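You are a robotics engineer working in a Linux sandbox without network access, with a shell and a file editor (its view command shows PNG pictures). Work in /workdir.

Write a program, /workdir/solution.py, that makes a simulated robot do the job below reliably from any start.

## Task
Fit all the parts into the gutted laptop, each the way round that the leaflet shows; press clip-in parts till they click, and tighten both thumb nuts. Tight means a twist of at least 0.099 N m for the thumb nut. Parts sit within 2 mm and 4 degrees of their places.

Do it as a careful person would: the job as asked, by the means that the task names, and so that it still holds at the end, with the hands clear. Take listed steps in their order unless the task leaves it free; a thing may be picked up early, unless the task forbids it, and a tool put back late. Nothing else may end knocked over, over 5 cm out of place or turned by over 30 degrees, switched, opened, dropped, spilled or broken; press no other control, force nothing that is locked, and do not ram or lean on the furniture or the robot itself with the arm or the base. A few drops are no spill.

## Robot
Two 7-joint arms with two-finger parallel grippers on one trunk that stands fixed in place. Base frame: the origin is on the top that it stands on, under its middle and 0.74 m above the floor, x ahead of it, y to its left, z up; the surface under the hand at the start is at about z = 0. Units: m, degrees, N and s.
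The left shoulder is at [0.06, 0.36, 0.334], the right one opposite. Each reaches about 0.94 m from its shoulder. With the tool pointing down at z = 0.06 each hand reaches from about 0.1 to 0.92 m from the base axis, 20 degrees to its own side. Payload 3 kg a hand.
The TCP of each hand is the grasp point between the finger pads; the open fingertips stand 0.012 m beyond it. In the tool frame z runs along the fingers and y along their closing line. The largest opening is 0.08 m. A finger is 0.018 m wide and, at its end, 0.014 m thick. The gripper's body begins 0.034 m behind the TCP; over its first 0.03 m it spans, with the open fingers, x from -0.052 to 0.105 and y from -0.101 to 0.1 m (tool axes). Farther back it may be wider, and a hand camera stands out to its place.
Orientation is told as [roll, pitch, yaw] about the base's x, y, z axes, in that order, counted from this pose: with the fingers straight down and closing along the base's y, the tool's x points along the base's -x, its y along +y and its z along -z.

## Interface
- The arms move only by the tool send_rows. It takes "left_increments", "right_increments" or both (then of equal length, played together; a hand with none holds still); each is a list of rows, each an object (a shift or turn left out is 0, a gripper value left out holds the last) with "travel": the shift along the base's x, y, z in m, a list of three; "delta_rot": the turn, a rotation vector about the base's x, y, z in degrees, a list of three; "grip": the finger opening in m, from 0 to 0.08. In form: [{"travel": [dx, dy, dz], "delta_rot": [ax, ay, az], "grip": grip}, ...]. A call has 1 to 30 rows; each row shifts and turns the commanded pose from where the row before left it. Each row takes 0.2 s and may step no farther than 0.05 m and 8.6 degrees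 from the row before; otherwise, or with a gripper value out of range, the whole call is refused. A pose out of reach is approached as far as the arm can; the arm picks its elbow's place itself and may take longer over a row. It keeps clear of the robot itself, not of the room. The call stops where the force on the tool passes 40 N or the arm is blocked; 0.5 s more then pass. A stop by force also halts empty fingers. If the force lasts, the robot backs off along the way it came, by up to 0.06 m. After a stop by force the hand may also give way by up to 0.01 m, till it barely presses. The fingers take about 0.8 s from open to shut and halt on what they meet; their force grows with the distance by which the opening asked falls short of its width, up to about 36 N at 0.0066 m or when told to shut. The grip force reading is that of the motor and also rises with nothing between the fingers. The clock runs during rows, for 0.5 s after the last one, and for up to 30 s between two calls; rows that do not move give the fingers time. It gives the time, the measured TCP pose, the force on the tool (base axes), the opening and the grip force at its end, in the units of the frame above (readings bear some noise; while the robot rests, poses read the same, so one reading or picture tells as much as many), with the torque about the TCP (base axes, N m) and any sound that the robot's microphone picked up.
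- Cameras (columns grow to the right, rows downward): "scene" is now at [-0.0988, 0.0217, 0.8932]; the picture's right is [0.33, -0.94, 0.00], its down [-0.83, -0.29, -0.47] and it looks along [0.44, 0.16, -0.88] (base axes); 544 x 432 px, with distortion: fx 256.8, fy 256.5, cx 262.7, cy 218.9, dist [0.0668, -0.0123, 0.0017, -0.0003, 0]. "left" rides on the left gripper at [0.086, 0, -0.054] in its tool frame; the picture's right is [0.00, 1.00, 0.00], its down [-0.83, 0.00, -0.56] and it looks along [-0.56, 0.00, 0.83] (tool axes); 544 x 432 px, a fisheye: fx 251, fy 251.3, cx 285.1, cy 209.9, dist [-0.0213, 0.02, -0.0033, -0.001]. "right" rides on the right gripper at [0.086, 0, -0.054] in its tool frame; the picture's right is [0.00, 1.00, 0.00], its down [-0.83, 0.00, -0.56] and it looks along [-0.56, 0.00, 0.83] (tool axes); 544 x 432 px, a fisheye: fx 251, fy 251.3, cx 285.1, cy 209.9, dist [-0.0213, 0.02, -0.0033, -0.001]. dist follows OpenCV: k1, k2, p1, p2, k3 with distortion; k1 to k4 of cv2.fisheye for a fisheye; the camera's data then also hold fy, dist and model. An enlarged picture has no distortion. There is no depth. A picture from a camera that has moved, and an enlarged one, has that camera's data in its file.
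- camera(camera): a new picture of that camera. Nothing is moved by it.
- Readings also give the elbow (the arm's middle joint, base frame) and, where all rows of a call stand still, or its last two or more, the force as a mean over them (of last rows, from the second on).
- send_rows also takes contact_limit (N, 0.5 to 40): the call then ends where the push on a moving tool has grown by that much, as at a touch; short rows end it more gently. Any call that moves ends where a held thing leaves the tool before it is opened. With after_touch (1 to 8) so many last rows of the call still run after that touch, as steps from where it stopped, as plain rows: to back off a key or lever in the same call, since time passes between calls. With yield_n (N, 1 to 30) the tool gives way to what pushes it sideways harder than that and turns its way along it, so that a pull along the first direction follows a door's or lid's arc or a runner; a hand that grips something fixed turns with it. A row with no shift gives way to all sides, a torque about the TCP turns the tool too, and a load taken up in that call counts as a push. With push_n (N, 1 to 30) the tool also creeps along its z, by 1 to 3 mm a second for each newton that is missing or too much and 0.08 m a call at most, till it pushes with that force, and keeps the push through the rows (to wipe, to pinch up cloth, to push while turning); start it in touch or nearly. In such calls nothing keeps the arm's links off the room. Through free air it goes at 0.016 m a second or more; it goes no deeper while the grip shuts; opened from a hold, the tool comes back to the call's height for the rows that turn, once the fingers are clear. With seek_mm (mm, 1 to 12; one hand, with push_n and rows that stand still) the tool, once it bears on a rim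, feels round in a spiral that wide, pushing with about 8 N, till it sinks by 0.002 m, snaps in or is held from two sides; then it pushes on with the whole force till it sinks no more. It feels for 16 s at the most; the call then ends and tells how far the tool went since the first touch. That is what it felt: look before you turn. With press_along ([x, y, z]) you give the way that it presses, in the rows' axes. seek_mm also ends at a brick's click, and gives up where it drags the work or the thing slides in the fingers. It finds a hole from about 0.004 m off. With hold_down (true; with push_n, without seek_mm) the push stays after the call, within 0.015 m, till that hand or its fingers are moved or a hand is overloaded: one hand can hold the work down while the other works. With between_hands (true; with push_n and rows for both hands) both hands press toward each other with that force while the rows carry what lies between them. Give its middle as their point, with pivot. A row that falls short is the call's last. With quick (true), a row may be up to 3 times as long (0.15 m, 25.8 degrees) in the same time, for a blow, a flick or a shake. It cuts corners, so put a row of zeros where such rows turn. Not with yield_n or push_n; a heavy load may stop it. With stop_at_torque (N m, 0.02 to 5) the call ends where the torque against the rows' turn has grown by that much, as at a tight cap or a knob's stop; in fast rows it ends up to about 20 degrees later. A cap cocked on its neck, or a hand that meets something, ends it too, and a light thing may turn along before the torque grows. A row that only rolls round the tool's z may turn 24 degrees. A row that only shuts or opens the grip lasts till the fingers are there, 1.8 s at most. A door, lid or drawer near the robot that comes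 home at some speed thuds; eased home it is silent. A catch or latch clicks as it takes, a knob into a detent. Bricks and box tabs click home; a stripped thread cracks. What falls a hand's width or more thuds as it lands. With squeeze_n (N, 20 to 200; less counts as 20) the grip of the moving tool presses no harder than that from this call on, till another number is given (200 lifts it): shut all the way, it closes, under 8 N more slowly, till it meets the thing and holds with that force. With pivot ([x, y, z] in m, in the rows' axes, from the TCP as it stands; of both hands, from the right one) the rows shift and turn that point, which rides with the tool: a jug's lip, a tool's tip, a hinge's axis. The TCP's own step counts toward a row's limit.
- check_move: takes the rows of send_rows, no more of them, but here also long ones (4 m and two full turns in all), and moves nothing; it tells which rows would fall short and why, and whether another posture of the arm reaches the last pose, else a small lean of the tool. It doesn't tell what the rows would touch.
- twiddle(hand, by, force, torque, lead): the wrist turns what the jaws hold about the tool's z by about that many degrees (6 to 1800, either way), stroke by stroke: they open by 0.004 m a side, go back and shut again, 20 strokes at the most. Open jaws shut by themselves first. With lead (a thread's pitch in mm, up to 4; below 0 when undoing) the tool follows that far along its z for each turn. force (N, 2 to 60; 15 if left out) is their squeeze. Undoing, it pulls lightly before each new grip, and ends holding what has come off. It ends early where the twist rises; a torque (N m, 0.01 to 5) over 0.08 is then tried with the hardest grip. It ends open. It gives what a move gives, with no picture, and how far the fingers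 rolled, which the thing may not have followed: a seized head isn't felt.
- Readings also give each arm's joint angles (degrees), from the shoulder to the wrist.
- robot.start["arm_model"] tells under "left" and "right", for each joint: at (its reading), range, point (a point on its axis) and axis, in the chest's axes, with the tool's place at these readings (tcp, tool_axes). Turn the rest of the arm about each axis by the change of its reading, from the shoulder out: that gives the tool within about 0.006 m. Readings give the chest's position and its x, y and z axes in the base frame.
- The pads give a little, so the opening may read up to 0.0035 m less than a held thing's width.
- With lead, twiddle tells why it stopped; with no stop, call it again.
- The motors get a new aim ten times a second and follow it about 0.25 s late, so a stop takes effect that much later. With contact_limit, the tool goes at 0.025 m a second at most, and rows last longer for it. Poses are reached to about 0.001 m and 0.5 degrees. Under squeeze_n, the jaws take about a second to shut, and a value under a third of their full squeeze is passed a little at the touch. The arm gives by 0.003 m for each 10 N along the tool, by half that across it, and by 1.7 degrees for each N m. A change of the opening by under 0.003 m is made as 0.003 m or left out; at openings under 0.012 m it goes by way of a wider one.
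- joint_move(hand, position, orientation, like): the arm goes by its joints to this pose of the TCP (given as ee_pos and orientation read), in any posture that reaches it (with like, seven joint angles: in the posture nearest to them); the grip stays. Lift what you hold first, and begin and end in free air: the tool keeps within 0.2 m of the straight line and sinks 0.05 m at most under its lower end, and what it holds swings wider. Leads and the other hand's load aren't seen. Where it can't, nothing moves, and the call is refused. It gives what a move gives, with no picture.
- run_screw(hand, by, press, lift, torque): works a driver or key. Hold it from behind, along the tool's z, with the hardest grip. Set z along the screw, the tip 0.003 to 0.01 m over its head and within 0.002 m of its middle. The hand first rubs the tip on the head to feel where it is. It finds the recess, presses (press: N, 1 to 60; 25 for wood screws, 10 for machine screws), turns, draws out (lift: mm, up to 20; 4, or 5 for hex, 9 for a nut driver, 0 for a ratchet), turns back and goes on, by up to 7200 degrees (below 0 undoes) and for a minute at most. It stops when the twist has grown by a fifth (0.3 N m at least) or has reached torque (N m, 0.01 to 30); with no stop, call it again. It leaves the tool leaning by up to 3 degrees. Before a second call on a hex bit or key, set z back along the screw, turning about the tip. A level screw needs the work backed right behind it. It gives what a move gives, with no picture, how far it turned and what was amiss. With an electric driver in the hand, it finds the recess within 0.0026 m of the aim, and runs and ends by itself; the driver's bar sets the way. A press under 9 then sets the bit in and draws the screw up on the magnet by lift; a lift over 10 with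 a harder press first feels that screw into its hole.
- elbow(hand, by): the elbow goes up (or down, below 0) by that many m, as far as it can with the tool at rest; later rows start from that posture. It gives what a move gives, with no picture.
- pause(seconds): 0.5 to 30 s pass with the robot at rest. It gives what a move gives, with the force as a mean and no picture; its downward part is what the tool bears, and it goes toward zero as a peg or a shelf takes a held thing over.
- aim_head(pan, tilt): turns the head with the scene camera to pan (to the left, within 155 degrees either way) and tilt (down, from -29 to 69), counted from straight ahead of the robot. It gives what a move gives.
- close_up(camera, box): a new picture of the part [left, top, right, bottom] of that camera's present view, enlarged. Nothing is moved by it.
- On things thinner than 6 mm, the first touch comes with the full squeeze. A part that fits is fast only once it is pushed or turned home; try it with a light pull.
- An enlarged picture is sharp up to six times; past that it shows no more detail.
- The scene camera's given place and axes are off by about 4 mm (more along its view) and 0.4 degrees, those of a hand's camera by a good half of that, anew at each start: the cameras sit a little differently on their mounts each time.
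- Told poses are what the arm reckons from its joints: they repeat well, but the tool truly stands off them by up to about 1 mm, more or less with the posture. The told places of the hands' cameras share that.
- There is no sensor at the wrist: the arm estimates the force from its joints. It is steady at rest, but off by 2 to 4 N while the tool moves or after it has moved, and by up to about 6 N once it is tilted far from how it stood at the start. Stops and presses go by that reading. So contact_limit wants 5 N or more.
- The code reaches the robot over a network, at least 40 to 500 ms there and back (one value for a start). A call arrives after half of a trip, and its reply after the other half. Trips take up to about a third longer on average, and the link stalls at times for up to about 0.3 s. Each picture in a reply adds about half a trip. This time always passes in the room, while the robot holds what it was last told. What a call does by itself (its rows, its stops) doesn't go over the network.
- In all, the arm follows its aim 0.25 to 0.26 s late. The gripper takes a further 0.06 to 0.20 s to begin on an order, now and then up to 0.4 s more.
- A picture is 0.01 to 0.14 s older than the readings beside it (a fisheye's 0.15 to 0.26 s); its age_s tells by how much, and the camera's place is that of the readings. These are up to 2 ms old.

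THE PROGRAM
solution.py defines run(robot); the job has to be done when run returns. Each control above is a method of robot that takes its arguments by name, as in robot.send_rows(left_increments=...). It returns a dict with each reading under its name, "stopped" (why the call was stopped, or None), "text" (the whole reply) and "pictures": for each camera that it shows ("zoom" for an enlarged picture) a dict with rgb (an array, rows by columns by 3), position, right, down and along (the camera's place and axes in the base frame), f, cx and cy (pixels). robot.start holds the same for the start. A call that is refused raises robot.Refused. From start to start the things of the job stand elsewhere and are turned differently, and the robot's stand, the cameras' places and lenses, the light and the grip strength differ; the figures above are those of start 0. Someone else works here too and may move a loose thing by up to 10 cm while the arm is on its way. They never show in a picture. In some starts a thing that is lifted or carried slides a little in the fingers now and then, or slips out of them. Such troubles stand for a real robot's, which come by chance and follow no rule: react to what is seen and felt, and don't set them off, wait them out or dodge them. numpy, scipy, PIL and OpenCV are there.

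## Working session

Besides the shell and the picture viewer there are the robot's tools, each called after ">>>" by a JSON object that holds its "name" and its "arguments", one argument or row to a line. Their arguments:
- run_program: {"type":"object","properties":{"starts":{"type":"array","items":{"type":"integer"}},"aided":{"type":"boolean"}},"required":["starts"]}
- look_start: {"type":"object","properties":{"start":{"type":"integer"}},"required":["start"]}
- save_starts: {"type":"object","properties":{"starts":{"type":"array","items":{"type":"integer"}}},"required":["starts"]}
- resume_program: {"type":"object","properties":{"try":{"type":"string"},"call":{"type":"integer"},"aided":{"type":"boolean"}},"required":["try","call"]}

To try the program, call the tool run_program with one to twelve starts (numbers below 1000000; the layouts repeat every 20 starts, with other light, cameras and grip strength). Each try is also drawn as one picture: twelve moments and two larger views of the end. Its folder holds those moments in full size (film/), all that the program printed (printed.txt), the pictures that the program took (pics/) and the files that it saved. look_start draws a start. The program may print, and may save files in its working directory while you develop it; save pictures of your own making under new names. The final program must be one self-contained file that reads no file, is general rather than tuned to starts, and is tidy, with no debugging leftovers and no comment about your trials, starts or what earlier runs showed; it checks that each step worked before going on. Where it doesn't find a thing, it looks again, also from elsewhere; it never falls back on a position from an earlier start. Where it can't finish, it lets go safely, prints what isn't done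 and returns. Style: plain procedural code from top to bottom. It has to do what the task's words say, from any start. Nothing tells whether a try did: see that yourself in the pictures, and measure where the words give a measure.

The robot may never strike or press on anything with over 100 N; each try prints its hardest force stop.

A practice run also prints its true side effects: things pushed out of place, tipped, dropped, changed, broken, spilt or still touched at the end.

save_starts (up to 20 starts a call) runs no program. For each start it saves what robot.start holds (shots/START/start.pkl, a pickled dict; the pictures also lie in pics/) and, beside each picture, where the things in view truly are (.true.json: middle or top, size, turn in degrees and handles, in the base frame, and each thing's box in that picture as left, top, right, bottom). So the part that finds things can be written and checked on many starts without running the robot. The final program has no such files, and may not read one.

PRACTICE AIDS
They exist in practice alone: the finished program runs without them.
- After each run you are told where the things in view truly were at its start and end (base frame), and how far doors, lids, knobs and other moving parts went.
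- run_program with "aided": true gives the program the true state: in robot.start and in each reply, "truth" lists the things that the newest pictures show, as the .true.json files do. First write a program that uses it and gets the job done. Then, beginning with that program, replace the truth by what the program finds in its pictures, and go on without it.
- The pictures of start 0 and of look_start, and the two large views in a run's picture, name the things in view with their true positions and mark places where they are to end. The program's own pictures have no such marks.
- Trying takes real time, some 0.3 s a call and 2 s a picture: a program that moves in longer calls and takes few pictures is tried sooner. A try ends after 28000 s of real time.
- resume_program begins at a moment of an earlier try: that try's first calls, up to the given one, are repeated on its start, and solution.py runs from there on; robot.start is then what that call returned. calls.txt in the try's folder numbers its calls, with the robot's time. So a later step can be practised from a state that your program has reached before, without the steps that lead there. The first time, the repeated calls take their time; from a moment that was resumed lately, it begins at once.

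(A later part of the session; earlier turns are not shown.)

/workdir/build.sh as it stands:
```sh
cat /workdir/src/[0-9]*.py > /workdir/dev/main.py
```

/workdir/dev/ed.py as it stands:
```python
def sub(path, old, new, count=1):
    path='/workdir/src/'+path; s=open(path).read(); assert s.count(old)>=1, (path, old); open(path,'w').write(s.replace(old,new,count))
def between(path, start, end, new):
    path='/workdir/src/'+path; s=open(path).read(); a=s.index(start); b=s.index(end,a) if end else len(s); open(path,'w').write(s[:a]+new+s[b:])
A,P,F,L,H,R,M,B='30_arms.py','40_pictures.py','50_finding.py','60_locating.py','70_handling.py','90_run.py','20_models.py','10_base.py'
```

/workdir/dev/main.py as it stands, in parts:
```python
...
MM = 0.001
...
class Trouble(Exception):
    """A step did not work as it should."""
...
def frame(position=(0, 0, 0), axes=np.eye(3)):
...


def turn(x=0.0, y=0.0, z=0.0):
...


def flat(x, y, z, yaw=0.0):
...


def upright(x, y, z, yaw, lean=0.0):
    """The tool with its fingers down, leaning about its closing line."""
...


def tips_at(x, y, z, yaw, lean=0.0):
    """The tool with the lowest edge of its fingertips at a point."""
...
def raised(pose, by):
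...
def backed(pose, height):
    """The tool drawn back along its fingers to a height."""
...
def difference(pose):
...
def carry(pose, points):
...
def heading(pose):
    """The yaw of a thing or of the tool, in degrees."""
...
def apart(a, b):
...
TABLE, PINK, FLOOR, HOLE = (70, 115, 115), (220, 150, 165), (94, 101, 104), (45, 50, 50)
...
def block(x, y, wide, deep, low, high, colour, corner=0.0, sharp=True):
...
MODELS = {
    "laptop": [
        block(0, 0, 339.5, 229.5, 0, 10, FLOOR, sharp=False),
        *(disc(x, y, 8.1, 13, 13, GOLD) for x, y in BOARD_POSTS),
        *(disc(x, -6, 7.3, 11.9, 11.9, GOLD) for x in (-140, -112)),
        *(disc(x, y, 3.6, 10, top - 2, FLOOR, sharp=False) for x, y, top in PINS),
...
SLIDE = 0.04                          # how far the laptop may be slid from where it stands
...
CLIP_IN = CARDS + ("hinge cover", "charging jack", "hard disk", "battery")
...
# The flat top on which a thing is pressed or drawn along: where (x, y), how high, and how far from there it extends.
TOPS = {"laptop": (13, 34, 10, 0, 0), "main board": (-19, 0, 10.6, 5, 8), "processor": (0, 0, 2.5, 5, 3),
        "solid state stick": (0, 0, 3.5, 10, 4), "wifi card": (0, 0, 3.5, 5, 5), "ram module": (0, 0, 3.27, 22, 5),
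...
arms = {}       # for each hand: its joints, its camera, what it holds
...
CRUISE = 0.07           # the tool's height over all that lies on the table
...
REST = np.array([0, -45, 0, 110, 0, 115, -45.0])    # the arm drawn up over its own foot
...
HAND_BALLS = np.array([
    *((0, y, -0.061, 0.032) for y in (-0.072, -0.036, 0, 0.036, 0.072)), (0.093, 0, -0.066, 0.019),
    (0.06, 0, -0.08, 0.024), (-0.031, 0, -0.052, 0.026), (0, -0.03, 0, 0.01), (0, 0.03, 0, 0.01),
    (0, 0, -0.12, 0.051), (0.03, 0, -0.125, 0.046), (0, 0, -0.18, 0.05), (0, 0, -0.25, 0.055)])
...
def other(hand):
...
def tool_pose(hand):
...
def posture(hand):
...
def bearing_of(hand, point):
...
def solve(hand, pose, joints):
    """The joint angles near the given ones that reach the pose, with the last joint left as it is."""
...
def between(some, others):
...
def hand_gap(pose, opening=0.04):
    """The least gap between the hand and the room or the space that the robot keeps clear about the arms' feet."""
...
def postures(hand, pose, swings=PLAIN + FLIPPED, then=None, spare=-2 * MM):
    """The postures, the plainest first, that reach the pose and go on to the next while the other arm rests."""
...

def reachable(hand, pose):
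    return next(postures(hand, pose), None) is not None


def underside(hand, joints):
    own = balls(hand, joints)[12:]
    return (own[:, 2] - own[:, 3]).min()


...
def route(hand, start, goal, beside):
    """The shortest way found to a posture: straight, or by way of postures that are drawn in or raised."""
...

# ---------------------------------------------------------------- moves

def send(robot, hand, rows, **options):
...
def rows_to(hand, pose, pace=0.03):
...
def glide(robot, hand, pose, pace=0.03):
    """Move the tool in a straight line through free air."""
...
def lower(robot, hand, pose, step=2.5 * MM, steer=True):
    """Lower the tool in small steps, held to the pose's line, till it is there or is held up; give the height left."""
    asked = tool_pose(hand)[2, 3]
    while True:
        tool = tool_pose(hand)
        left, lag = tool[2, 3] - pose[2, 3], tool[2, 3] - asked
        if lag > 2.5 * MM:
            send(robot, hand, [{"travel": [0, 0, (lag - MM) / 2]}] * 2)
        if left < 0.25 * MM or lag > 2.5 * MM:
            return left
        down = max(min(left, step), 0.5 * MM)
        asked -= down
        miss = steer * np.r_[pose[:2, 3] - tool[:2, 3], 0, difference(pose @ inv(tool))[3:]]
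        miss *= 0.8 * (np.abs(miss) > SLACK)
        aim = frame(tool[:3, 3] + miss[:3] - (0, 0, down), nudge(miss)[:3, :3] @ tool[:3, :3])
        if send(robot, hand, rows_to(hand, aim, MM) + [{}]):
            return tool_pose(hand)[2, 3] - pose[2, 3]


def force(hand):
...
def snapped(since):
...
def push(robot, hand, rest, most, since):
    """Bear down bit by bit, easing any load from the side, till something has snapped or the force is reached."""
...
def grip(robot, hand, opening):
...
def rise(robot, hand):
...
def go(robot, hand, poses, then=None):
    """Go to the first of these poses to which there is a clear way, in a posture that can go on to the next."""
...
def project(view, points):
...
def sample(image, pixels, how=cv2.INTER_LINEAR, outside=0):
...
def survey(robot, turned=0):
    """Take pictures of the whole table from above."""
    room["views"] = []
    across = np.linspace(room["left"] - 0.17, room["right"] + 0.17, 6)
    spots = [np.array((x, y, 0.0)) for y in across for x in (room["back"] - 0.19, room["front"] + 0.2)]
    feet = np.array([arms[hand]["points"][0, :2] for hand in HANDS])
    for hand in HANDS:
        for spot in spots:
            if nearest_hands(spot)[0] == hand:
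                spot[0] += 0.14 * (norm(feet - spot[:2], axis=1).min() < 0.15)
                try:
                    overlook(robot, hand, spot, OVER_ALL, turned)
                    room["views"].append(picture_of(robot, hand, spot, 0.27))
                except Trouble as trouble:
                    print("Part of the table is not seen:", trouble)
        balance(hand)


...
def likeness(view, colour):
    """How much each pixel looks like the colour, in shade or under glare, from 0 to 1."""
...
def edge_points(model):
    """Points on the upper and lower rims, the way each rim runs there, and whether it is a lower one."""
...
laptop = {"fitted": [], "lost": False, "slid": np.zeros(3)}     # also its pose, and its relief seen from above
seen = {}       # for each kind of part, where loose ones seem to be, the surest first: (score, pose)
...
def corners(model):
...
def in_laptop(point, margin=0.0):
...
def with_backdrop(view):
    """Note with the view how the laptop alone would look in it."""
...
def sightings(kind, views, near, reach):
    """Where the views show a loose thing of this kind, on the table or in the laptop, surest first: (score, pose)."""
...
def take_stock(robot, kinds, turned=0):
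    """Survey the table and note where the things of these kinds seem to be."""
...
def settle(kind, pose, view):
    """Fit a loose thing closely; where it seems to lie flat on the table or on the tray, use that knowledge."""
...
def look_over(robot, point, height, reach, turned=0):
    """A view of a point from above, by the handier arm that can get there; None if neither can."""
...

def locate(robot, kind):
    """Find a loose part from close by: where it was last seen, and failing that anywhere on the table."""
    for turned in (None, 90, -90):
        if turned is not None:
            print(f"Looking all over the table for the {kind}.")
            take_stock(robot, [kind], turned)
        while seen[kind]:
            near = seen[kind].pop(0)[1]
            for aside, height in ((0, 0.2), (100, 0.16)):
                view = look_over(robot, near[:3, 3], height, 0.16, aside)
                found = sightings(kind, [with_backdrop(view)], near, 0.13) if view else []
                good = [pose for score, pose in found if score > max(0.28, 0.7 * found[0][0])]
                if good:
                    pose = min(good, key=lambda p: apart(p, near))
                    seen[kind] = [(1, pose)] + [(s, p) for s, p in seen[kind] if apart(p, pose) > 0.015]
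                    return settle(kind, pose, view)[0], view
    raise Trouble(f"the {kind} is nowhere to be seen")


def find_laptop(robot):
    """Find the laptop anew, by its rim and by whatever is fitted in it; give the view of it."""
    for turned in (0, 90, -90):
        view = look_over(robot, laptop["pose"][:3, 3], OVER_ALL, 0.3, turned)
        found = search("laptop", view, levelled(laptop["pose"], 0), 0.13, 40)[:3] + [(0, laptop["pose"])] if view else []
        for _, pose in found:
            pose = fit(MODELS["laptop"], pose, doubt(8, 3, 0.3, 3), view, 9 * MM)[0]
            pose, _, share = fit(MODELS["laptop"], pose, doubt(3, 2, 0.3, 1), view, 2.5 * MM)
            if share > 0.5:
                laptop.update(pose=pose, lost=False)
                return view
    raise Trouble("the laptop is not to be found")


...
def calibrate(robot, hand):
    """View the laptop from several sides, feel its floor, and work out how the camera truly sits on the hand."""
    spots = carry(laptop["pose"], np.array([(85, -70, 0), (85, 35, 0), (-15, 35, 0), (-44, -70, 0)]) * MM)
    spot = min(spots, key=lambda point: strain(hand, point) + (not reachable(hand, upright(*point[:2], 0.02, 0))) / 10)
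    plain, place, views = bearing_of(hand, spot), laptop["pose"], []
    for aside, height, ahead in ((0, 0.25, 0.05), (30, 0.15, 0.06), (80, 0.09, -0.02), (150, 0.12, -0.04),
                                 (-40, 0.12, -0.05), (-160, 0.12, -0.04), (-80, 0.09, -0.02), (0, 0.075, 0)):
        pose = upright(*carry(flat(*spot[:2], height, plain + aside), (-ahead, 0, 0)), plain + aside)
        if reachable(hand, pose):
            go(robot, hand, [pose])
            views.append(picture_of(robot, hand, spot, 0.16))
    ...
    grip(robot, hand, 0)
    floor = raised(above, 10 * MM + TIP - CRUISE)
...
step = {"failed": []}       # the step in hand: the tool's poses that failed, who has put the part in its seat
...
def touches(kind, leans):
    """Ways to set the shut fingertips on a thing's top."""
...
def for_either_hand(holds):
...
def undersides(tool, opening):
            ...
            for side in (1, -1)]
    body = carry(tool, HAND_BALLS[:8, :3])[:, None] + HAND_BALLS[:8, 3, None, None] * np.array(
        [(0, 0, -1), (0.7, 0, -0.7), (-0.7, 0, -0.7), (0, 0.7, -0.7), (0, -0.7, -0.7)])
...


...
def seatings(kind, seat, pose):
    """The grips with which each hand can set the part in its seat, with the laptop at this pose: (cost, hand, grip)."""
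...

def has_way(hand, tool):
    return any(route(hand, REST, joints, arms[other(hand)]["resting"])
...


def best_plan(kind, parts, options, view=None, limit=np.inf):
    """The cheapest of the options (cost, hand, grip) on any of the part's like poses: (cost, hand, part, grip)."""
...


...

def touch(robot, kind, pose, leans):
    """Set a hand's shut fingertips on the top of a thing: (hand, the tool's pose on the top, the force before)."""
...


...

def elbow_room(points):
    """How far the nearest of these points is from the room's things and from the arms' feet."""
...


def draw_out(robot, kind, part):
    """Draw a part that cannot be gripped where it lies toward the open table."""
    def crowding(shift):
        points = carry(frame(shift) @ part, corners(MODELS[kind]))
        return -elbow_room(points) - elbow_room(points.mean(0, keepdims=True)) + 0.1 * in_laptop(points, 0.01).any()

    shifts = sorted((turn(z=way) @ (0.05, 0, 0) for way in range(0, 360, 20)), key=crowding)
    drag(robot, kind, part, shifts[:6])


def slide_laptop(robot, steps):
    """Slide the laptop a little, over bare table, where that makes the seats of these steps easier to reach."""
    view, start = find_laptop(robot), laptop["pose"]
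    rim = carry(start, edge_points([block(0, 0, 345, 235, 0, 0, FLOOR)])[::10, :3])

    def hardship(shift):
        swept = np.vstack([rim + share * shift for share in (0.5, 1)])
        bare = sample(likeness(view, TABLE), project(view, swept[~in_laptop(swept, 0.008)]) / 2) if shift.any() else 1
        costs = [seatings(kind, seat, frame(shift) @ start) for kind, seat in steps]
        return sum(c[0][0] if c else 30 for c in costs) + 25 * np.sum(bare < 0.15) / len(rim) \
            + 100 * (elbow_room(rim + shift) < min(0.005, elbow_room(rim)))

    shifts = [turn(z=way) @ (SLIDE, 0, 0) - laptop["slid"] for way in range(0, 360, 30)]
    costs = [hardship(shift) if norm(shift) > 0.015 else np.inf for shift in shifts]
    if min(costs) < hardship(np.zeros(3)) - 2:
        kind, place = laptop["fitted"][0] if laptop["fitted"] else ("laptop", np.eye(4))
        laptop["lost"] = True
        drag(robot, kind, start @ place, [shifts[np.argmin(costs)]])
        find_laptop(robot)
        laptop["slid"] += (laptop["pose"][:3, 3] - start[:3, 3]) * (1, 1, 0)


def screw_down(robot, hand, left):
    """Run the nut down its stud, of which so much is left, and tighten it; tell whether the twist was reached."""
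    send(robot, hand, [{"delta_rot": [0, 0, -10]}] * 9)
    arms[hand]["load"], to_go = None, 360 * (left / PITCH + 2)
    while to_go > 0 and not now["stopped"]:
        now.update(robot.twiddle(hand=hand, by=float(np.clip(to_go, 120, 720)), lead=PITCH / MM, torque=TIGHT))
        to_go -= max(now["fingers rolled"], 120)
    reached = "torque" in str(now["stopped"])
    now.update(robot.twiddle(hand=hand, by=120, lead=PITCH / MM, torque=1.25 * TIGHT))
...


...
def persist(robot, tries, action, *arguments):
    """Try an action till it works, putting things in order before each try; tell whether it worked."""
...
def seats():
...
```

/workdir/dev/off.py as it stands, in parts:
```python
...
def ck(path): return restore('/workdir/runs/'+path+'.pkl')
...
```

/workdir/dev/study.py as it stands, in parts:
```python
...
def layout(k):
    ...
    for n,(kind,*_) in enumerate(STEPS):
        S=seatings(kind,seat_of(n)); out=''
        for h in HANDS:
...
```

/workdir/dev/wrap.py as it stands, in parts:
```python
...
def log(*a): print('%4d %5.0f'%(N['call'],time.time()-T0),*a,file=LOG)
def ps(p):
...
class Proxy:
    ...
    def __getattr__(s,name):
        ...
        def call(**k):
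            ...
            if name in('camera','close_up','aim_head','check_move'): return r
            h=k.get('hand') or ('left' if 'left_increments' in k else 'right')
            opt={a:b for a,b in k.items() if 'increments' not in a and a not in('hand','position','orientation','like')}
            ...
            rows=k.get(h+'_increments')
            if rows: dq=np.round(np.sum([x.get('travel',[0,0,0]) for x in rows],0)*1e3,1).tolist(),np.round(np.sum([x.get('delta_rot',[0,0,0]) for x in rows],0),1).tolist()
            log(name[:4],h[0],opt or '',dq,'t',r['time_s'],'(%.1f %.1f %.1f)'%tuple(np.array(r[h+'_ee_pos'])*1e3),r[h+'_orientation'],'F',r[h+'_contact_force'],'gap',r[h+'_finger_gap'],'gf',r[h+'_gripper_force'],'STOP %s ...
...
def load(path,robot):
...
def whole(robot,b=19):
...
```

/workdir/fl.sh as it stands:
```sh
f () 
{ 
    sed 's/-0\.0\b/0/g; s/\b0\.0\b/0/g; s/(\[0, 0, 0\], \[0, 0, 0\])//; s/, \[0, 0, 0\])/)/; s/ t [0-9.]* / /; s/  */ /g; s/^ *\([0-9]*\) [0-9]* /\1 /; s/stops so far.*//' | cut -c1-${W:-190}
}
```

```bash
cd /workdir && . ./fl.sh; awk '$1>=42 && $1<=58' runs/048_start9/log.txt | grep -v ' fit ' | W=150 f | head -30; cd dev; sed -i 's/S=seatings(kind,seat_of(n))/S=seatings(kind,seat_of(n),laptop["pose"])/' study.py study2.py; python study.py
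```

```text
42 join r 1.0 (542.7 -451.3 359.9) [-0.2, 0.1, -10.9] F [-0.1, -1.0, -2.3] gap 0.08 gf 0.1 
43 picture 10 right [ 0.53 -0.45 0. ] 0.27
44 join r 1.0 (411.9 -462.6 359.8) [-0.1, 0, -16.2] F [0, -0.7, -1.7] gap 0.08 gf 0.1 
45 join r 0 (295.6 -454.3 359.5) [0, -0.2, -21.7] F [-0.8, -1.6, -0.8] gap 0.08 gf 0.2 
46 picture 11 right [ 0.284 -0.45 0. ] 0.27
46 <find_leaflet 3.7s (509.34 776.60 0.00 | 0.00 0.00 -92.00)
47 join r 1.0 (452.0 -333.5 307.0) [-1.0, 6.5, 15.3] F [-1.0, -3.2, -1.9] gap 0.08 gf 0.1 
48 join r 2.0 (527.8 -100.9 255.1) [-19.8, 13.7, 49.4] F [-2.7, -1.6, -2.9] gap 0.08 gf 0 
49 join r 0 (410.2 182.0 202.3) [-19.6, 21.4, 88.2] F [-1.7, -1.2, -1.2] gap 0.08 gf 0.1 
50 join r 1.0 (324.2 289.3 176.1) [-9.9, 13.2, 102.0] F [0.4, -1.6, -2.2] gap 0.08 gf 0.1 
51 join r 3.0 (266.3 366.7 150.1) [0, 0.2, 106.4] F [-2.3, -3.1, -0.8] gap 0.08 gf 0.1 
52 picture 12 right [ 0.249 0.424 -0.002] 0.16
52 <calibrate TROUBLE the right hand has no clear way to its aim
53 join r 3.0 (266.2 366.7 150.1) [0, 0.1, 106.4] F [-2.4, -3.1, -0.6] gap 0.08 gf 0.1 
54 picture 13 right [ 0.249 0.424 -0.002] 0.16
54 <calibrate TROUBLE the right hand has no clear way to its aim
55 join r 3.0 (266.3 366.7 150.0) [0, 0.1, 106.4] F [-2.4, -3.1, -0.6] gap 0.08 gf 0.1 
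56 picture 14 right [ 0.249 0.424 -0.002] 0.16
56 <calibrate TROUBLE the right hand has no clear way to its aim
57 join r 0 (413.4 222.0 275.1) [-12.6, 18.0, 97.0] F [-1.5, -1.7, -2.7] gap 0.08 gf 0 
58 join r 0 (517.0 -5.6 398.3) [-13.3, 17.0, 75.0] F [-0.9, -1.8, 0.2] gap 0.08 gf 0.1 
(296.05 360.02 645.85 | 180.00 -0.01 135.00) [-0.11  0.3   0.33] [0.35 0.43 0.9 ]
 0 (0.34 0.31 -86) walls -0.82 0.93 0.73  LR LR lR LR LR LR LR L- lr L- L- lR Lr LR LR lR lr lr lR
 1 (0.30 0.15 -93) walls -0.98 0.77 0.66  LR LR lR LR LR LR LR LR lR LR LR LR LR LR LR LR lR lr LR
 2 (0.32 0.21 -88) walls -0.93 0.82 0.72  LR LR lR LR LR LR LR LR lR LR LR lR LR LR LR lR lR lr LR
 3 (0.31 0.31 -84) walls -0.84 0.93 0.73  lR lR lR LR LR lR LR l- lr Lr LR lR Lr LR LR lR lr l- lR
 4 (0.31 0.16 -94) walls -0.98 0.79 0.73  LR LR lR LR LR LR LR LR lR LR LR LR LR LR LR LR lR lr LR
 5 (0.36 0.30 -90) walls -0.82 0.94 0.73  LR LR lR LR LR LR LR L- lr L- L- LR L- LR LR lR lR lr LR
 6 (0.33 0.20 -90) walls -0.92 0.82 0.71  LR LR lR LR LR LR LR LR lR LR LR LR LR LR LR LR lR lr LR
 7 (0.33 0.41 -90) walls -0.72 1.03 0.72  Lr L- l- LR LR lR lR L- L- L- L- L- L- Lr LR lr lr l- lR
 8 (0.30 0.21 -89) walls -0.93 0.82 0.66  LR LR lR LR LR LR LR lR lR LR LR lR LR LR LR lR lR lr LR
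 9 (0.32 0.51 -88) walls -0.62 1.12 0.72  L- L- l- L- L- lr lr L- L- L- L- L- L- L- LR l- l- L- lr
10 (0.29 0.05 -90) walls -1.07 0.69 0.68  LR LR LR LR LR LR LR LR lR LR LR LR LR LR LR LR LR lR Lr
11 (0.34 0.31 -90) walls -0.83 0.92 0.72  LR LR lR LR LR LR LR L- lr L- LR lR Lr LR LR lR lr lr lR
12 (0.34 0.07 -91) walls -1.07 0.66 0.72  LR LR LR LR LR LR LR LR LR LR LR LR LR LR LR LR LR lR LR
13 (0.28 0.26 -90) walls -0.88 0.88 0.67  lR lR lR LR LR lR LR lR lR lR LR lR LR LR LR lR lr l- lR
14 (0.32 0.32 -89) walls -0.83 0.92 0.72  lR LR lR LR LR lR LR L- lr L- L- lR L- LR LR lR lr lr lR
15 (0.28 0.20 -91) walls -0.91 0.83 0.61  LR lR lR LR LR LR LR lR lR LR LR lR LR LR LR lR lr lr LR
16 (0.28 0.28 -90) walls -0.87 0.89 0.68  lR lR lR LR LR lR LR lr lr lR LR lR LR LR LR lR lr l- lR
17 (0.32 0.42 -90) walls -0.73 1.04 0.73  lr L- l- LR LR lR lR L- L- L- L- l- L- Lr LR -- lr l- lR
18 (0.28 0.26 -90) walls -0.88 0.86 0.66  lR lR lR LR LR lR LR lr lR lR LR lR LR LR LR lR lr l- lR
19 (0.32 0.31 -86) walls -0.84 0.93 0.72  lR LR lR LR LR lR LR L- lr L- LR lR Lr LR LR lR lr l- lR
```

```bash
cd /workdir && grep CHECKPOINT runs/048_start2/log.txt runs/048_start17/log.txt; cat > /tmp/e1.py <<'E'
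exec(open('/workdir/dev/ed.py').read())
sub(M,'TOPS = {"laptop": (13, 34, 10, 0, 0), "main board"','TOPS = {"main board"')
sub(L,'''        if reachable(hand, pose):
            go(robot, hand, [pose])''','''        if has_way(hand, pose):
            go(robot, hand, [pose])''')
sub(L,'''(not reachable(hand, upright(*point[:2], 0.02, 0))) / 10)''','''(not has_way(hand, upright(*point[:2], 0.03, 0))) / 10)''')
between(A,'def reachable(','def underside(','')
between(H,'def has_way(','def best_plan(','')
sub(A,'''# ---------------------------------------------------------------- moves
''','''def has_way(hand, pose, then=None):
    return any(route(hand, REST, joints, arms[other(hand)]["resting"]) for joints in postures(hand, pose, then=then))


# ---------------------------------------------------------------- moves
''')
sub(H,'has_way(hand, tool):','has_way(hand, backed(tool, CRUISE), tool):')
between(H,'def touch(robot','def elbow_room(','''def come_down(robot, kind, pose, holds):
    """Bring a hand's shut fingertips just over their place in the handiest of these holds: (hand, the tool's pose)."""
    _, hand, _, hold = best_plan(kind, [pose], for_either_hand(holds))
    if not hand:
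        raise Trouble(f"no hand can touch the {kind}")
    tool = pose @ hold["tool"]
    step["failed"].append(tool)
    go(robot, hand, [backed(tool, CRUISE)], tool)
    grip(robot, hand, 0)
    glide(robot, hand, backed(tool, tool[2, 3] + 0.014), pace=0.015)
    lower(robot, hand, backed(tool, tool[2, 3] + 6 * MM), 4 * MM)
    return hand, tool


def press(robot, kind, place):
    """Press a part in its place; tell whether it is home."""
    hand, tool = come_down(robot, kind, laptop["pose"] @ place, touches(kind, (0, 15, -15, 28)))
    rest = force(hand)
    lower(robot, hand, raised(tool, -2.5 * MM), steer=False)
    gap = push(robot, hand, rest, 32 if kind in CLIP_IN else 12, step["heard"]) - tool[2, 3]
    glide(robot, hand, backed(tool, tool[2, 3] + 0.02), pace=0.01)
    return snapped(step["heard"]) if kind in CLIP_IN else gap < 1.5 * MM


''')
between(H,'def draw_out(robot','def screw_down(','''def draw_out(robot, kind, part):
    """Bear on a part that cannot be gripped where it lies and draw it toward the open table."""
    def crowding(shift):
        points = carry(frame(shift) @ part, corners(MODELS[kind]))
        return -elbow_room(points) - elbow_room(points.mean(0, keepdims=True)) + 0.1 * in_laptop(points, 0.01).any()

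    hand, tool = come_down(robot, kind, part, touches(kind, (0, 15, -15, 28, -24, -33, 38, 46)))
    lower(robot, hand, raised(tool, -2.5 * MM), steer=False)
    for shift in sorted((turn(z=way) @ (0.05, 0, 0) for way in range(0, 360, 20)), key=crowding)[:6]:
        joints = solve(hand, frame(shift) @ tool, posture(hand))
        if joints is not None and min(hand_gap(frame(share * shift) @ tool, 0) for share in (0.2, 0.5, 1)) > 0:
            send(robot, hand, rows_to(hand, frame(shift) @ tool_pose(hand), 3 * MM), push_n=10, press_along=[0, 0, -1])
            break
    send(robot, hand, [{"travel": [0, 0, 6 * MM]}] * 3)
    rise(robot, hand)


def hooks(way):
    """Ways to set the shut fingertips inside the laptop's wall that leads when it slides this way."""
    wall = np.abs(turn(z=way)[:2, 0]) @ MODELS["laptop"][0]["rim"].max(0)
    for aside, flip in itertools.product((0.019, -0.019), (0, 180)):
        yield {"cost": 0, "spare": 0, "opening": 0, "tool": flat(0, 0, 0, way) @ tips_at(wall - 0.013, aside, 0.013, flip)}


def slide_laptop(robot, steps):
    """Slide the laptop a little, over bare table, where that makes the seats of these steps easier to reach."""
    view, start = find_laptop(robot), laptop["pose"]
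    rim = carry(start, edge_points([block(0, 0, 345, 235, 0, 0, FLOOR)])[::10, :3])

    def hardship(shift):
        swept = np.vstack([rim + share * shift for share in (0.5, 1)])
        bare = sample(likeness(view, TABLE), project(view, swept[~in_laptop(swept, 0.008)]) / 2) if shift.any() else 1
        costs = [seatings(kind, seat, frame(shift) @ start) for kind, seat in steps]
        return sum(c[0][0] if c else 30 for c in costs) + 25 * np.sum(bare < 0.15) / len(rim) \\
            + 100 * (elbow_room(rim + shift) < min(0.005, elbow_room(rim)))

    best = hardship(np.zeros(3)) - 2, None, None
    for way, far in itertools.product(range(0, 360, 90), (SLIDE, 0.6 * SLIDE)):
        shift = turn(z=heading(start) + way) @ (far, 0, 0)
        holds = [hold for hold in hooks(way) if hand_gap(frame(1.1 * shift) @ start @ hold["tool"], 0) > 0]
        if norm(laptop["slid"] + shift) < 1.1 * SLIDE and best_plan("laptop", [start], for_either_hand(holds), None, 6)[1]:
            best = min(best, (hardship(shift), shift, holds), key=lambda option: option[0])
    _, shift, holds = best
    if holds:
        hand, tool = come_down(robot, "laptop", start, holds)
        if lower(robot, hand, tool) > 2 * MM:
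            raise Trouble("the fingers do not get behind the laptop's wall")
        laptop.update(lost=True, slid=laptop["slid"] + shift)
        glide(robot, hand, frame(shift * (1 + 2 * MM / norm(shift))) @ tool, pace=3 * MM)
        glide(robot, hand, frame(0.97 * shift) @ tool, pace=3 * MM)
        rise(robot, hand)
        find_laptop(robot)


''')
E
python /tmp/e1.py && sh build.sh && grep -n "reachable\|drag(" dev/main.py; sed -i "s/^trace('touch'.*/trace('come_down',lambda a,r:(r[0],ps(r[1])))/; s/^trace('drag'.*/trace('draw_out',lambda a,r:'')/" dev/wrap.py
cd dev; python - <<'E'
from off import *
ck('048_start2/ck_ready')
print([(round(s,2),ps(p)) for s,p in seen['thumb nut']], arms['left']['points'][0])
E
```

```text
runs/048_start2/log.txt: 117   132 CHECKPOINT ready call 117
runs/048_start17/log.txt: 123   133 CHECKPOINT ready call 123
runs/048_start17/log.txt: 147   145 CHECKPOINT picked0 call 147
[(np.float64(0.66), '(133.91 274.05 1.34 | 0.00 -0.03 -91.08)'), (np.float64(0.64), '(514.64 162.99 -0.08 | -0.00 0.00 -90.52)'), (np.float64(0.12), '(178.95 -3.15 -1.12 | -0.03 0.06 -89.76)')] [0.0599 0.36   0.3338]
```

```bash
cd /workdir && cat > solution.py <<'E'
import sys; sys.path.insert(0,'/workdir/dev')
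from wrap import *
import re
def run(robot):
    robot=Proxy(robot); load('/workdir/runs/048_start2/ck_ready.pkl',robot)
    part,view=m.locate(robot,'thumb nut')
    if part[0,3]>0.3: m.seen['thumb nut'].pop(0); part,view=m.locate(robot,'thumb nut')
    p=part[:3,3]; base=m.arms['left']['points'][0]; out=m.bearing_of('left',p); print('nut',ps(part),'r',np.linalg.norm(p[:2]-base[:2]),out)
    u=m.turn(z=out)[:,0]
    for hand in ('right','left'):
      for lean,yaw0 in ((-35,180),(45,0)):
        try: hover=m.go(robot,hand,[m.tips_at(*(p+d*u)[:2],0.05,out+yaw0+a,lean) for d in (0.04,0.06,0.09) for a in (0,15,-15,30,-30)])
        except m.Trouble as e: print(hand,lean,e); continue
        for opening in (0,0.028):
          m.grip(robot,hand,opening)
          for ln in ((-37,-30,-20) if lean<0 else (46,38)):
            row=[]
            for a in (-20,0,20):
                best=None
                for d in range(30,-1,-3):
                    pose=m.tips_at(*(p+d*1e-3*u)[:2],0.002,out+yaw0+a,ln); tool=m.tool_pose(hand)
                    mid=m.frame(0.02*u+(0,0,0.01))@pose
                    rows=[{'travel':(b[:3,3]-c[:3,3]).tolist(),'delta_rot':np.degrees(m.difference(b@m.inv(c))[3:]).tolist()} for c,b in ((tool,mid),(mid,pose))]
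                    t=robot.check_move(**{hand+'_increments':rows})['text']
                    if 'short' in t or 'meet' in t: break
                    best=d,round(m.hand_gap(pose,opening)*1e3,1)
                log(hand,opening,ln,a,d,t[:300].replace('\n',' / '))
                row.append(best)
            print(hand,opening,ln,row)
    for h in m.HANDS: m.persist(robot,2,m.park,h)
E
```

```text
(no output)
```

>>> {"name": "resume_program", "arguments": {
  "try": "048_start2",
  "call": 117
}}

```text
start 2: the program ran to its end; ended at 313 s after 277 calls; force stops 0; side effects: none; picture: runs/049_start2/film.png
truly, at the start (base frame, m): gutted laptop middle [0.315, 0.211, 0.009], turned -88.0 degrees; main board middle [0.353, 0.708, 0.017], turned 1.0 degrees; heat sink middle [0.417, 0.508, 0.009], turned -125.0 degrees; port board middle [0.65, -0.04, 0.005], turned 178.0 degrees; laptop speaker middle [0.658, -0.126, 0.005], turned 117.0 degrees; laptop speaker middle [0.503, 0.012, 0.005], turned 105.0 degrees; processor middle [0.247, -0.118, 0.015], turned -91.0 degrees; ram module middle [0.243, -0.044, 0.016], turned -91.0 degrees; ram module middle [0.305, -0.046, 0.016], turned -91.0 degrees; solid state stick middle [0.305, -0.144, 0.016], turned -91.0 degrees; wifi card middle [0.246, -0.178, 0.016], turned -91.0 degrees; coin cell middle [0.299, -0.216, 0.016], turned -91.0 degrees; thumb nut middle [0.132, 0.273, 0.005], turned -169.0 degrees; thumb nut middle [0.513, 0.163, 0.005], turned -116.0 degrees; charging jack middle [0.18, -0.006, 0.006], turned 133.0 degrees; hinge cover middle [0.407, -0.112, 0.005], turned 74.0 degrees
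truly, at the end (base frame, m): gutted laptop middle [0.315, 0.211, 0.009], turned -88.0 degrees; main board middle [0.353, 0.708, 0.017], turned 1.0 degrees; heat sink middle [0.417, 0.508, 0.009], turned -125.0 degrees; port board middle [0.65, -0.04, 0.005], turned 178.0 degrees; laptop speaker middle [0.658, -0.126, 0.005], turned 117.0 degrees; laptop speaker middle [0.503, 0.012, 0.005], turned 105.0 degrees; processor middle [0.247, -0.118, 0.015], turned -91.0 degrees; ram module middle [0.243, -0.044, 0.016], turned -91.0 degrees; ram module middle [0.305, -0.046, 0.016], turned -91.0 degrees; solid state stick middle [0.305, -0.144, 0.016], turned -91.0 degrees; wifi card middle [0.246, -0.178, 0.016], turned -91.0 degrees; coin cell middle [0.299, -0.216, 0.016], turned -91.0 degrees; thumb nut middle [0.132, 0.273, 0.005], turned -169.0 degrees; thumb nut middle [0.513, 0.163, 0.005], turned -116.0 degrees; charging jack middle [0.18, -0.006, 0.006], turned 133.0 degrees; hinge cover middle [0.407, -0.112, 0.005], turned 74.0 degrees
nut (131.78 273.48 -0.59 | -0.01 0.03 -91.66) r 0.11247768662310115 -50.28049069910827
right 0 -37 [(9, -3.4), (6, -6.0), (9, -3.4)]
right 0 -30 [(18, -3.2), (15, -6.3), (18, -3.2)]
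right 0 -20 [None, (30, -4.5), None]
right 0.028 -37 [(9, -3.4), (6, -6.0), (9, -3.4)]
right 0.028 -30 [(18, -3.2), (15, -6.3), (18, -3.2)]
right 0.028 -20 [None, (30, -4.5), None]
right 0 46 [(21, -3.6), (21, -4.5), (21, -3.6)]
right 0 38 [None, None, None]
right 0.028 46 [(21, -3.6), (21, -4.5), (21, -3.6)]
right 0.028 38 [None, None, None]
left 0 -37 [(18, 5.6), (6, -6.0), (12, -0.4)]
left 0 -30 [None, None, (24, 2.8)]
left 0 -20 [None, None, None]
left 0.028 -37 [(18, 5.6), (6, -6.0), (12, -0.4)]
left 0.028 -30 [None, None, (24, 2.8)]
left 0.028 -20 [None, None, None]
left 0 46 [(21, -3.6), (18, -7.5), (21, -3.6)]
left 0 38 [None, None, None]
left 0.028 46 [(21, -3.6), (18, -7.5), (21, -3.6)]
left 0.028 38 [None, None, None]
```

```bash
cd /workdir && grep -E "(left|right) 0 " runs/049_start2/log.txt | cut -c12-260
```

```text
right 0 -37 -20 6 right hand would fall short: row 2 (row 2: the arm would meet the robot's body; short by 0.006 m and 0.0 degrees; no clear posture reaches the last pose from here; it does with the tool turned by [-4.0, 11.0, 9.0] degrees about the
right 0 -37 0 3 right hand would fall short: row 2 (row 2: the arm would meet the robot's body; short by 0.004 m and 0.0 degrees; no clear posture reaches the last pose from here; it does with the tool turned by [3.0, 13.0, 6.0] degrees about the ba
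right 0 -37 20 6 right hand would fall short: row 2 (row 2: the arm would meet the robot's body; short by 0.006 m and 0.0 degrees; no clear posture reaches the last pose from here; it does with the tool turned by [10.0, -6.0, -9.0] degrees about the
right 0 -30 -20 15 right hand would fall short: row 2 (row 2: the arm would meet the robot's body; short by 0.006 m and 0.0 degrees; no clear posture reaches the last pose from here; it does with the tool turned by [-4.0, 12.0, 8.0] degrees about th
right 0 -30 0 12 right hand would fall short: row 2 (row 2: the arm would meet the robot's body; short by 0.006 m and 0.0 degrees; no clear posture reaches the last pose from here; it does with the tool turned by [2.0, 14.0, 5.0] degrees about the b
right 0 -30 20 15 right hand would fall short: row 2 (row 2: the arm would meet the robot's body; short by 0.006 m and 0.0 degrees; no clear posture reaches the last pose from here; it does with the tool turned by [11.0, -7.0, -8.0] degrees about th
right 0 -20 -20 30 right hand would fall short: row 2 (row 2: the arm would meet the robot's body; short by 0.004 m and 0.0 degrees; no clear posture reaches the last pose from here; it does with the tool turned by [-5.0, 13.0, 5.0] degrees about th
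right 0 -20 0 27 right hand would fall short: row 2 (row 2: the arm would meet the robot's body; short by 0.004 m and 0.0 degrees; no clear posture reaches the last pose from here; it does with the tool turned by [2.0, 14.0, 4.0] degrees about the b
right 0 -20 20 30 right hand would fall short: row 2 (row 2: the arm would meet the robot's body; short by 0.004 m and 0.0 degrees; no clear posture reaches the last pose from here; it does with the tool turned by [12.0, -7.0, -5.0] degrees about th
right 0 46 -20 18 right hand would fall short: row 2 (row 2: the arm would meet the robot's body; short by 0.007 m and 0.0 degrees; no clear posture reaches the last pose from here; it does with the tool turned by [-4.0, 10.0, 11.0] degrees about th
right 0 46 0 18 right hand would fall short: row 2 (row 2: the arm would meet the robot's body; short by 0.004 m and 0.0 degrees; no clear posture reaches the last pose from here; it does with the tool turned by [3.0, 12.0, 8.0] degrees about the ba
right 0 46 20 18 right hand would fall short: row 2 (row 2: the arm would meet the robot's body; short by 0.007 m and 0.0 degrees; no clear posture reaches the last pose from here; it does with the tool turned by [-1.0, 13.0, 8.0] degrees about the 
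right 0 38 -20 30 right hand would fall short: row 2 (row 2: the arm would meet the robot's body; short by 0.01 m and 0.0 degrees; no clear posture reaches the last pose from here; it does with the tool turned by [7.0, 11.0, 7.0] degrees about the b
right 0 38 0 30 right hand would fall short: row 2 (row 2: the arm would meet the robot's body; short by 0.008 m and 0.0 degrees; no clear posture reaches the last pose from here; it does with the tool turned by [3.0, 13.0, 7.0] degrees about the ba
right 0 38 20 30 right hand would fall short: row 2 (row 2: the arm would meet the robot's body; short by 0.01 m and 0.0 degrees; no clear posture reaches the last pose from here; it does with the tool turned by [-2.0, 13.0, 7.0] degrees about the b
left 0 -37 -20 15 left hand would fall short: row 2 (row 2: the arm would meet the robot's body; short by 0.006 m and 0.0 degrees; another posture of the arm reaches the last pose)
left 0 -37 0 3 left hand would fall short: row 2 (row 2: the arm would meet the robot's body; short by 0.004 m and 0.0 degrees; no clear posture reaches the last pose from here; it does with the tool turned by [3.0, 13.0, 6.0] degrees about the base
left 0 -37 20 9 left hand would fall short: row 2 (row 2: joint 4 at its end (1 is at the shoulder); short by 0.02 m and 0.0 degrees; no clear posture reaches the last pose from here; it does with the tool turned by [10.0, -6.0, -9.0] degrees about 
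left 0 -30 -20 30 left hand would fall short: row 1, 2 (row 1: joint 4, 7 at its end (1 is at the shoulder); short by 0.007 m and 3.0 degrees; another posture of the arm reaches the last pose)
left 0 -30 0 30 left hand would fall short: row 2 (row 2: joint 4, 7 at its end (1 is at the shoulder); short by 0.011 m and 0.0 degrees; another posture of the arm reaches the last pose)
left 0 -30 20 21 left hand would fall short: row 2 (row 2: joint 4, 7 at its end (1 is at the shoulder); short by 0.008 m and 0.0 degrees; another posture of the arm reaches the last pose)
left 0 -20 -20 30 left hand would fall short: row 1, 2 (row 1: joint 4, 7 at its end (1 is at the shoulder); short by 0.026 m and 16.0 degrees; no clear posture reaches the last pose from here; it does with the tool turned by [-5.0, 13.0, 5.0] degre
left 0 -20 0 30 left hand would fall short: row 1, 2 (row 1: joint 4 at its end (1 is at the shoulder); short by 0.034 m and 12.0 degrees; another posture of the arm reaches the last pose)
left 0 -20 20 30 left hand would fall short: row 1, 2 (row 1: joint 4, 7 at its end (1 is at the shoulder); short by 0.017 m and 10.0 degrees; no clear posture reaches the last pose from here; it does with the tool turned by [12.0, -7.0, -5.0] degre
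left 0 46 -20 18 left hand would fall short: row 2 (row 2: the arm would meet the robot's body; short by 0.006 m and 0.0 degrees; no clear posture reaches the last pose from here; it does with the tool turned by [-4.0, 10.0, 11.0] degrees about the 
left 0 46 0 15 left hand would fall short: row 2 (row 2: the arm would meet the robot's body; short by 0.006 m and 0.0 degrees; no clear posture reaches the last pose from here; it does with the tool turned by [3.0, 12.0, 8.0] degrees about the base
left 0 46 20 18 left hand would fall short: row 2 (row 2: the arm would meet the robot's body; short by 0.006 m and 0.0 degrees; no clear posture reaches the last pose from here; it does with the tool turned by [-1.0, 13.0, 8.0] degrees about the ba
left 0 38 -20 30 left hand would fall short: row 2 (row 2: the arm would meet the robot's body; short by 0.008 m and 0.0 degrees; no clear posture reaches the last pose from here; it does with the tool turned by [7.0, 11.0, 7.0] degrees about the ba
left 0 38 0 30 left hand would fall short: row 2 (row 2: the arm would meet the robot's body; short by 0.007 m and 0.0 degrees; no clear posture reaches the last pose from here; it does with the tool turned by [3.0, 13.0, 7.0] degrees about the base
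left 0 38 20 30 left hand would fall short: row 2 (row 2: the arm would meet the robot's body; short by 0.008 m and 0.0 degrees; no clear posture reaches the last pose from here; it does with the tool turned by [-2.0, 13.0, 7.0] degrees about the ba
```

```bash
cd /workdir && cat > /tmp/e2.py <<'E'
exec(open('/workdir/dev/ed.py').read())
sub(A,'(lag - MM) / 2]','(lag - 0.5 * MM) / 2]')
between(L,'def locate(','def find_laptop(','''def locate(robot, kind):
    """Find a loose part from close by: where it was last seen, and failing that anywhere on the table."""
    doubtful = []
    for turned, least in ((None, 0.28), (90, 0.17), (-90, 0.17)):
        if turned is not None:
            print(f"Looking all over the table for the {kind}.")
            take_stock(robot, [kind], turned)
            seen[kind] = sorted(seen[kind] + doubtful, key=lambda f: -f[0])[:4]
        while seen[kind]:
            near = seen[kind].pop(0)[1]
            for aside, height in ((0, 0.2), (100, 0.16)):
                view = look_over(robot, near[:3, 3], height, 0.16, aside)
                found = sightings(kind, [with_backdrop(view)], near, 0.13) if view else []
                good = [pose for score, pose in found if score > max(least, 0.7 * found[0][0])]
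                if good:
                    pose = min(good, key=lambda p: apart(p, near))
                    seen[kind] = [(1, pose)] + [(s, p) for s, p in seen[kind] if apart(p, pose) > 0.015]
                    return settle(kind, pose, view)[0], view
                doubtful += found[:1]
    raise Trouble(f"the {kind} is nowhere to be seen")


''')
sub(R,'        except Trouble as trouble:\n            print(f"Trouble','        except (Trouble, robot.Refused, ValueError, cv2.error) as trouble:\n            print(f"Trouble')
sub(A,'(-0.031, 0, -0.052, 0.026), (0, -0.03, 0, 0.01), (0, 0.03, 0, 0.01),','*((-0.031, y, -0.052, 0.023) for y in (-0.012, 0.012)),\n    (0, -0.03, 0, 0.01), (0, 0.03, 0, 0.01),')
sub(H,'HAND_BALLS[:8, :3])[:, None] + HAND_BALLS[:8, 3,','HAND_BALLS[:9, :3])[:, None] + HAND_BALLS[:9, 3,')
E
python /tmp/e2.py && sh build.sh && cat > solution.py <<'E'
import sys; sys.path.insert(0,'/workdir/dev')
from wrap import *
def run(robot): whole(robot)
E
cp solution.py whole.py; cd dev; python - <<'E'
from study import *
for k in (17,7,9,16,18):
    seen=layout(k); start=laptop['pose']; laptop['slid']=np.zeros(3)
    out=[]
    for way in range(0,360,90):
        shift=turn(z=heading(start)+way)@(0.04,0,0)
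        holds=[h for h in hooks(way) if hand_gap(frame(1.1*shift)@start@h['tool'],0)>0]
        c=best_plan('laptop',[start],for_either_hand(holds),None,6)
        S=[seatings(kind,seat,frame(shift)@start) for kind,seat in seats()[15:]]
        out.append((way,c[1],round(c[0],1),[round(s[0][0],1) if s else None for s in S]))
    S=[seatings(kind,seat,start) for kind,seat in seats()[15:]]
    print(k,[round(float(s[0][0]),1) if s else None for s in S],str(out).replace('np.float64',''))
E
```

```text
17 [None, 3.1, 3.1, 0.1] [(0, 'right', (0.1), [(3.2), (6.1), (3.1), (0.1)]), (90, 'left', (0.1), [(0.1), (3.0), (1.7), (0.1)]), (180, 'left', (0.8), [None, (3.1), (1.6), (3.4)]), (270, None, 6, [None, (6.5), (3.1), (3.3)])]
7 [9.9, 3.1, 3.1, 0.1] [(0, 'right', (0.1), [(0.9), (5.8), (3.1), (0.1)]), (90, 'left', (0.1), [(0.1), (3.0), (1.6), (0.1)]), (180, 'left', (0.7), [None, (3.1), (1.6), (3.4)]), (270, None, 6, [None, (6.4), (3.1), (3.3)])]
9 [11.7, 3.1, 0.8, 5.9] [(0, 'right', (0.1), [None, (3.1), (1.5), (3.4)]), (90, 'left', (0.1), [(3.0), (2.3), (0.3), (0.1)]), (180, 'left', (0.3), [(3.1), (3.1), (0.2), (6.2)]), (270, 'left', (3.1), [None, (3.1), (1.2), (10.0)])]
16 [0.1, 10.2, 8.8, 0.1] [(0, 'right', (0.1), [(0.1), (4.1), (10.9), (0.1)]), (90, 'right', (0.4), [(0.1), (4.1), (6.0), (0.1)]), (180, 'left', (3.1), [(0.1), None, (6.3), (0.1)]), (270, None, 6, [(0.1), None, None, (0.1)])]
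18 [0.1, 7.2, 8.8, 0.1] [(0, 'right', (0.1), [(0.1), (4.1), (9.7), (0.1)]), (90, 'right', (0.4), [(0.1), (4.1), (6.0), (0.1)]), (180, 'left', (3.0), [(0.1), None, (6.5), (0.1)]), (270, None, 6, [(0.1), (10.5), None, (0.1)])]
```

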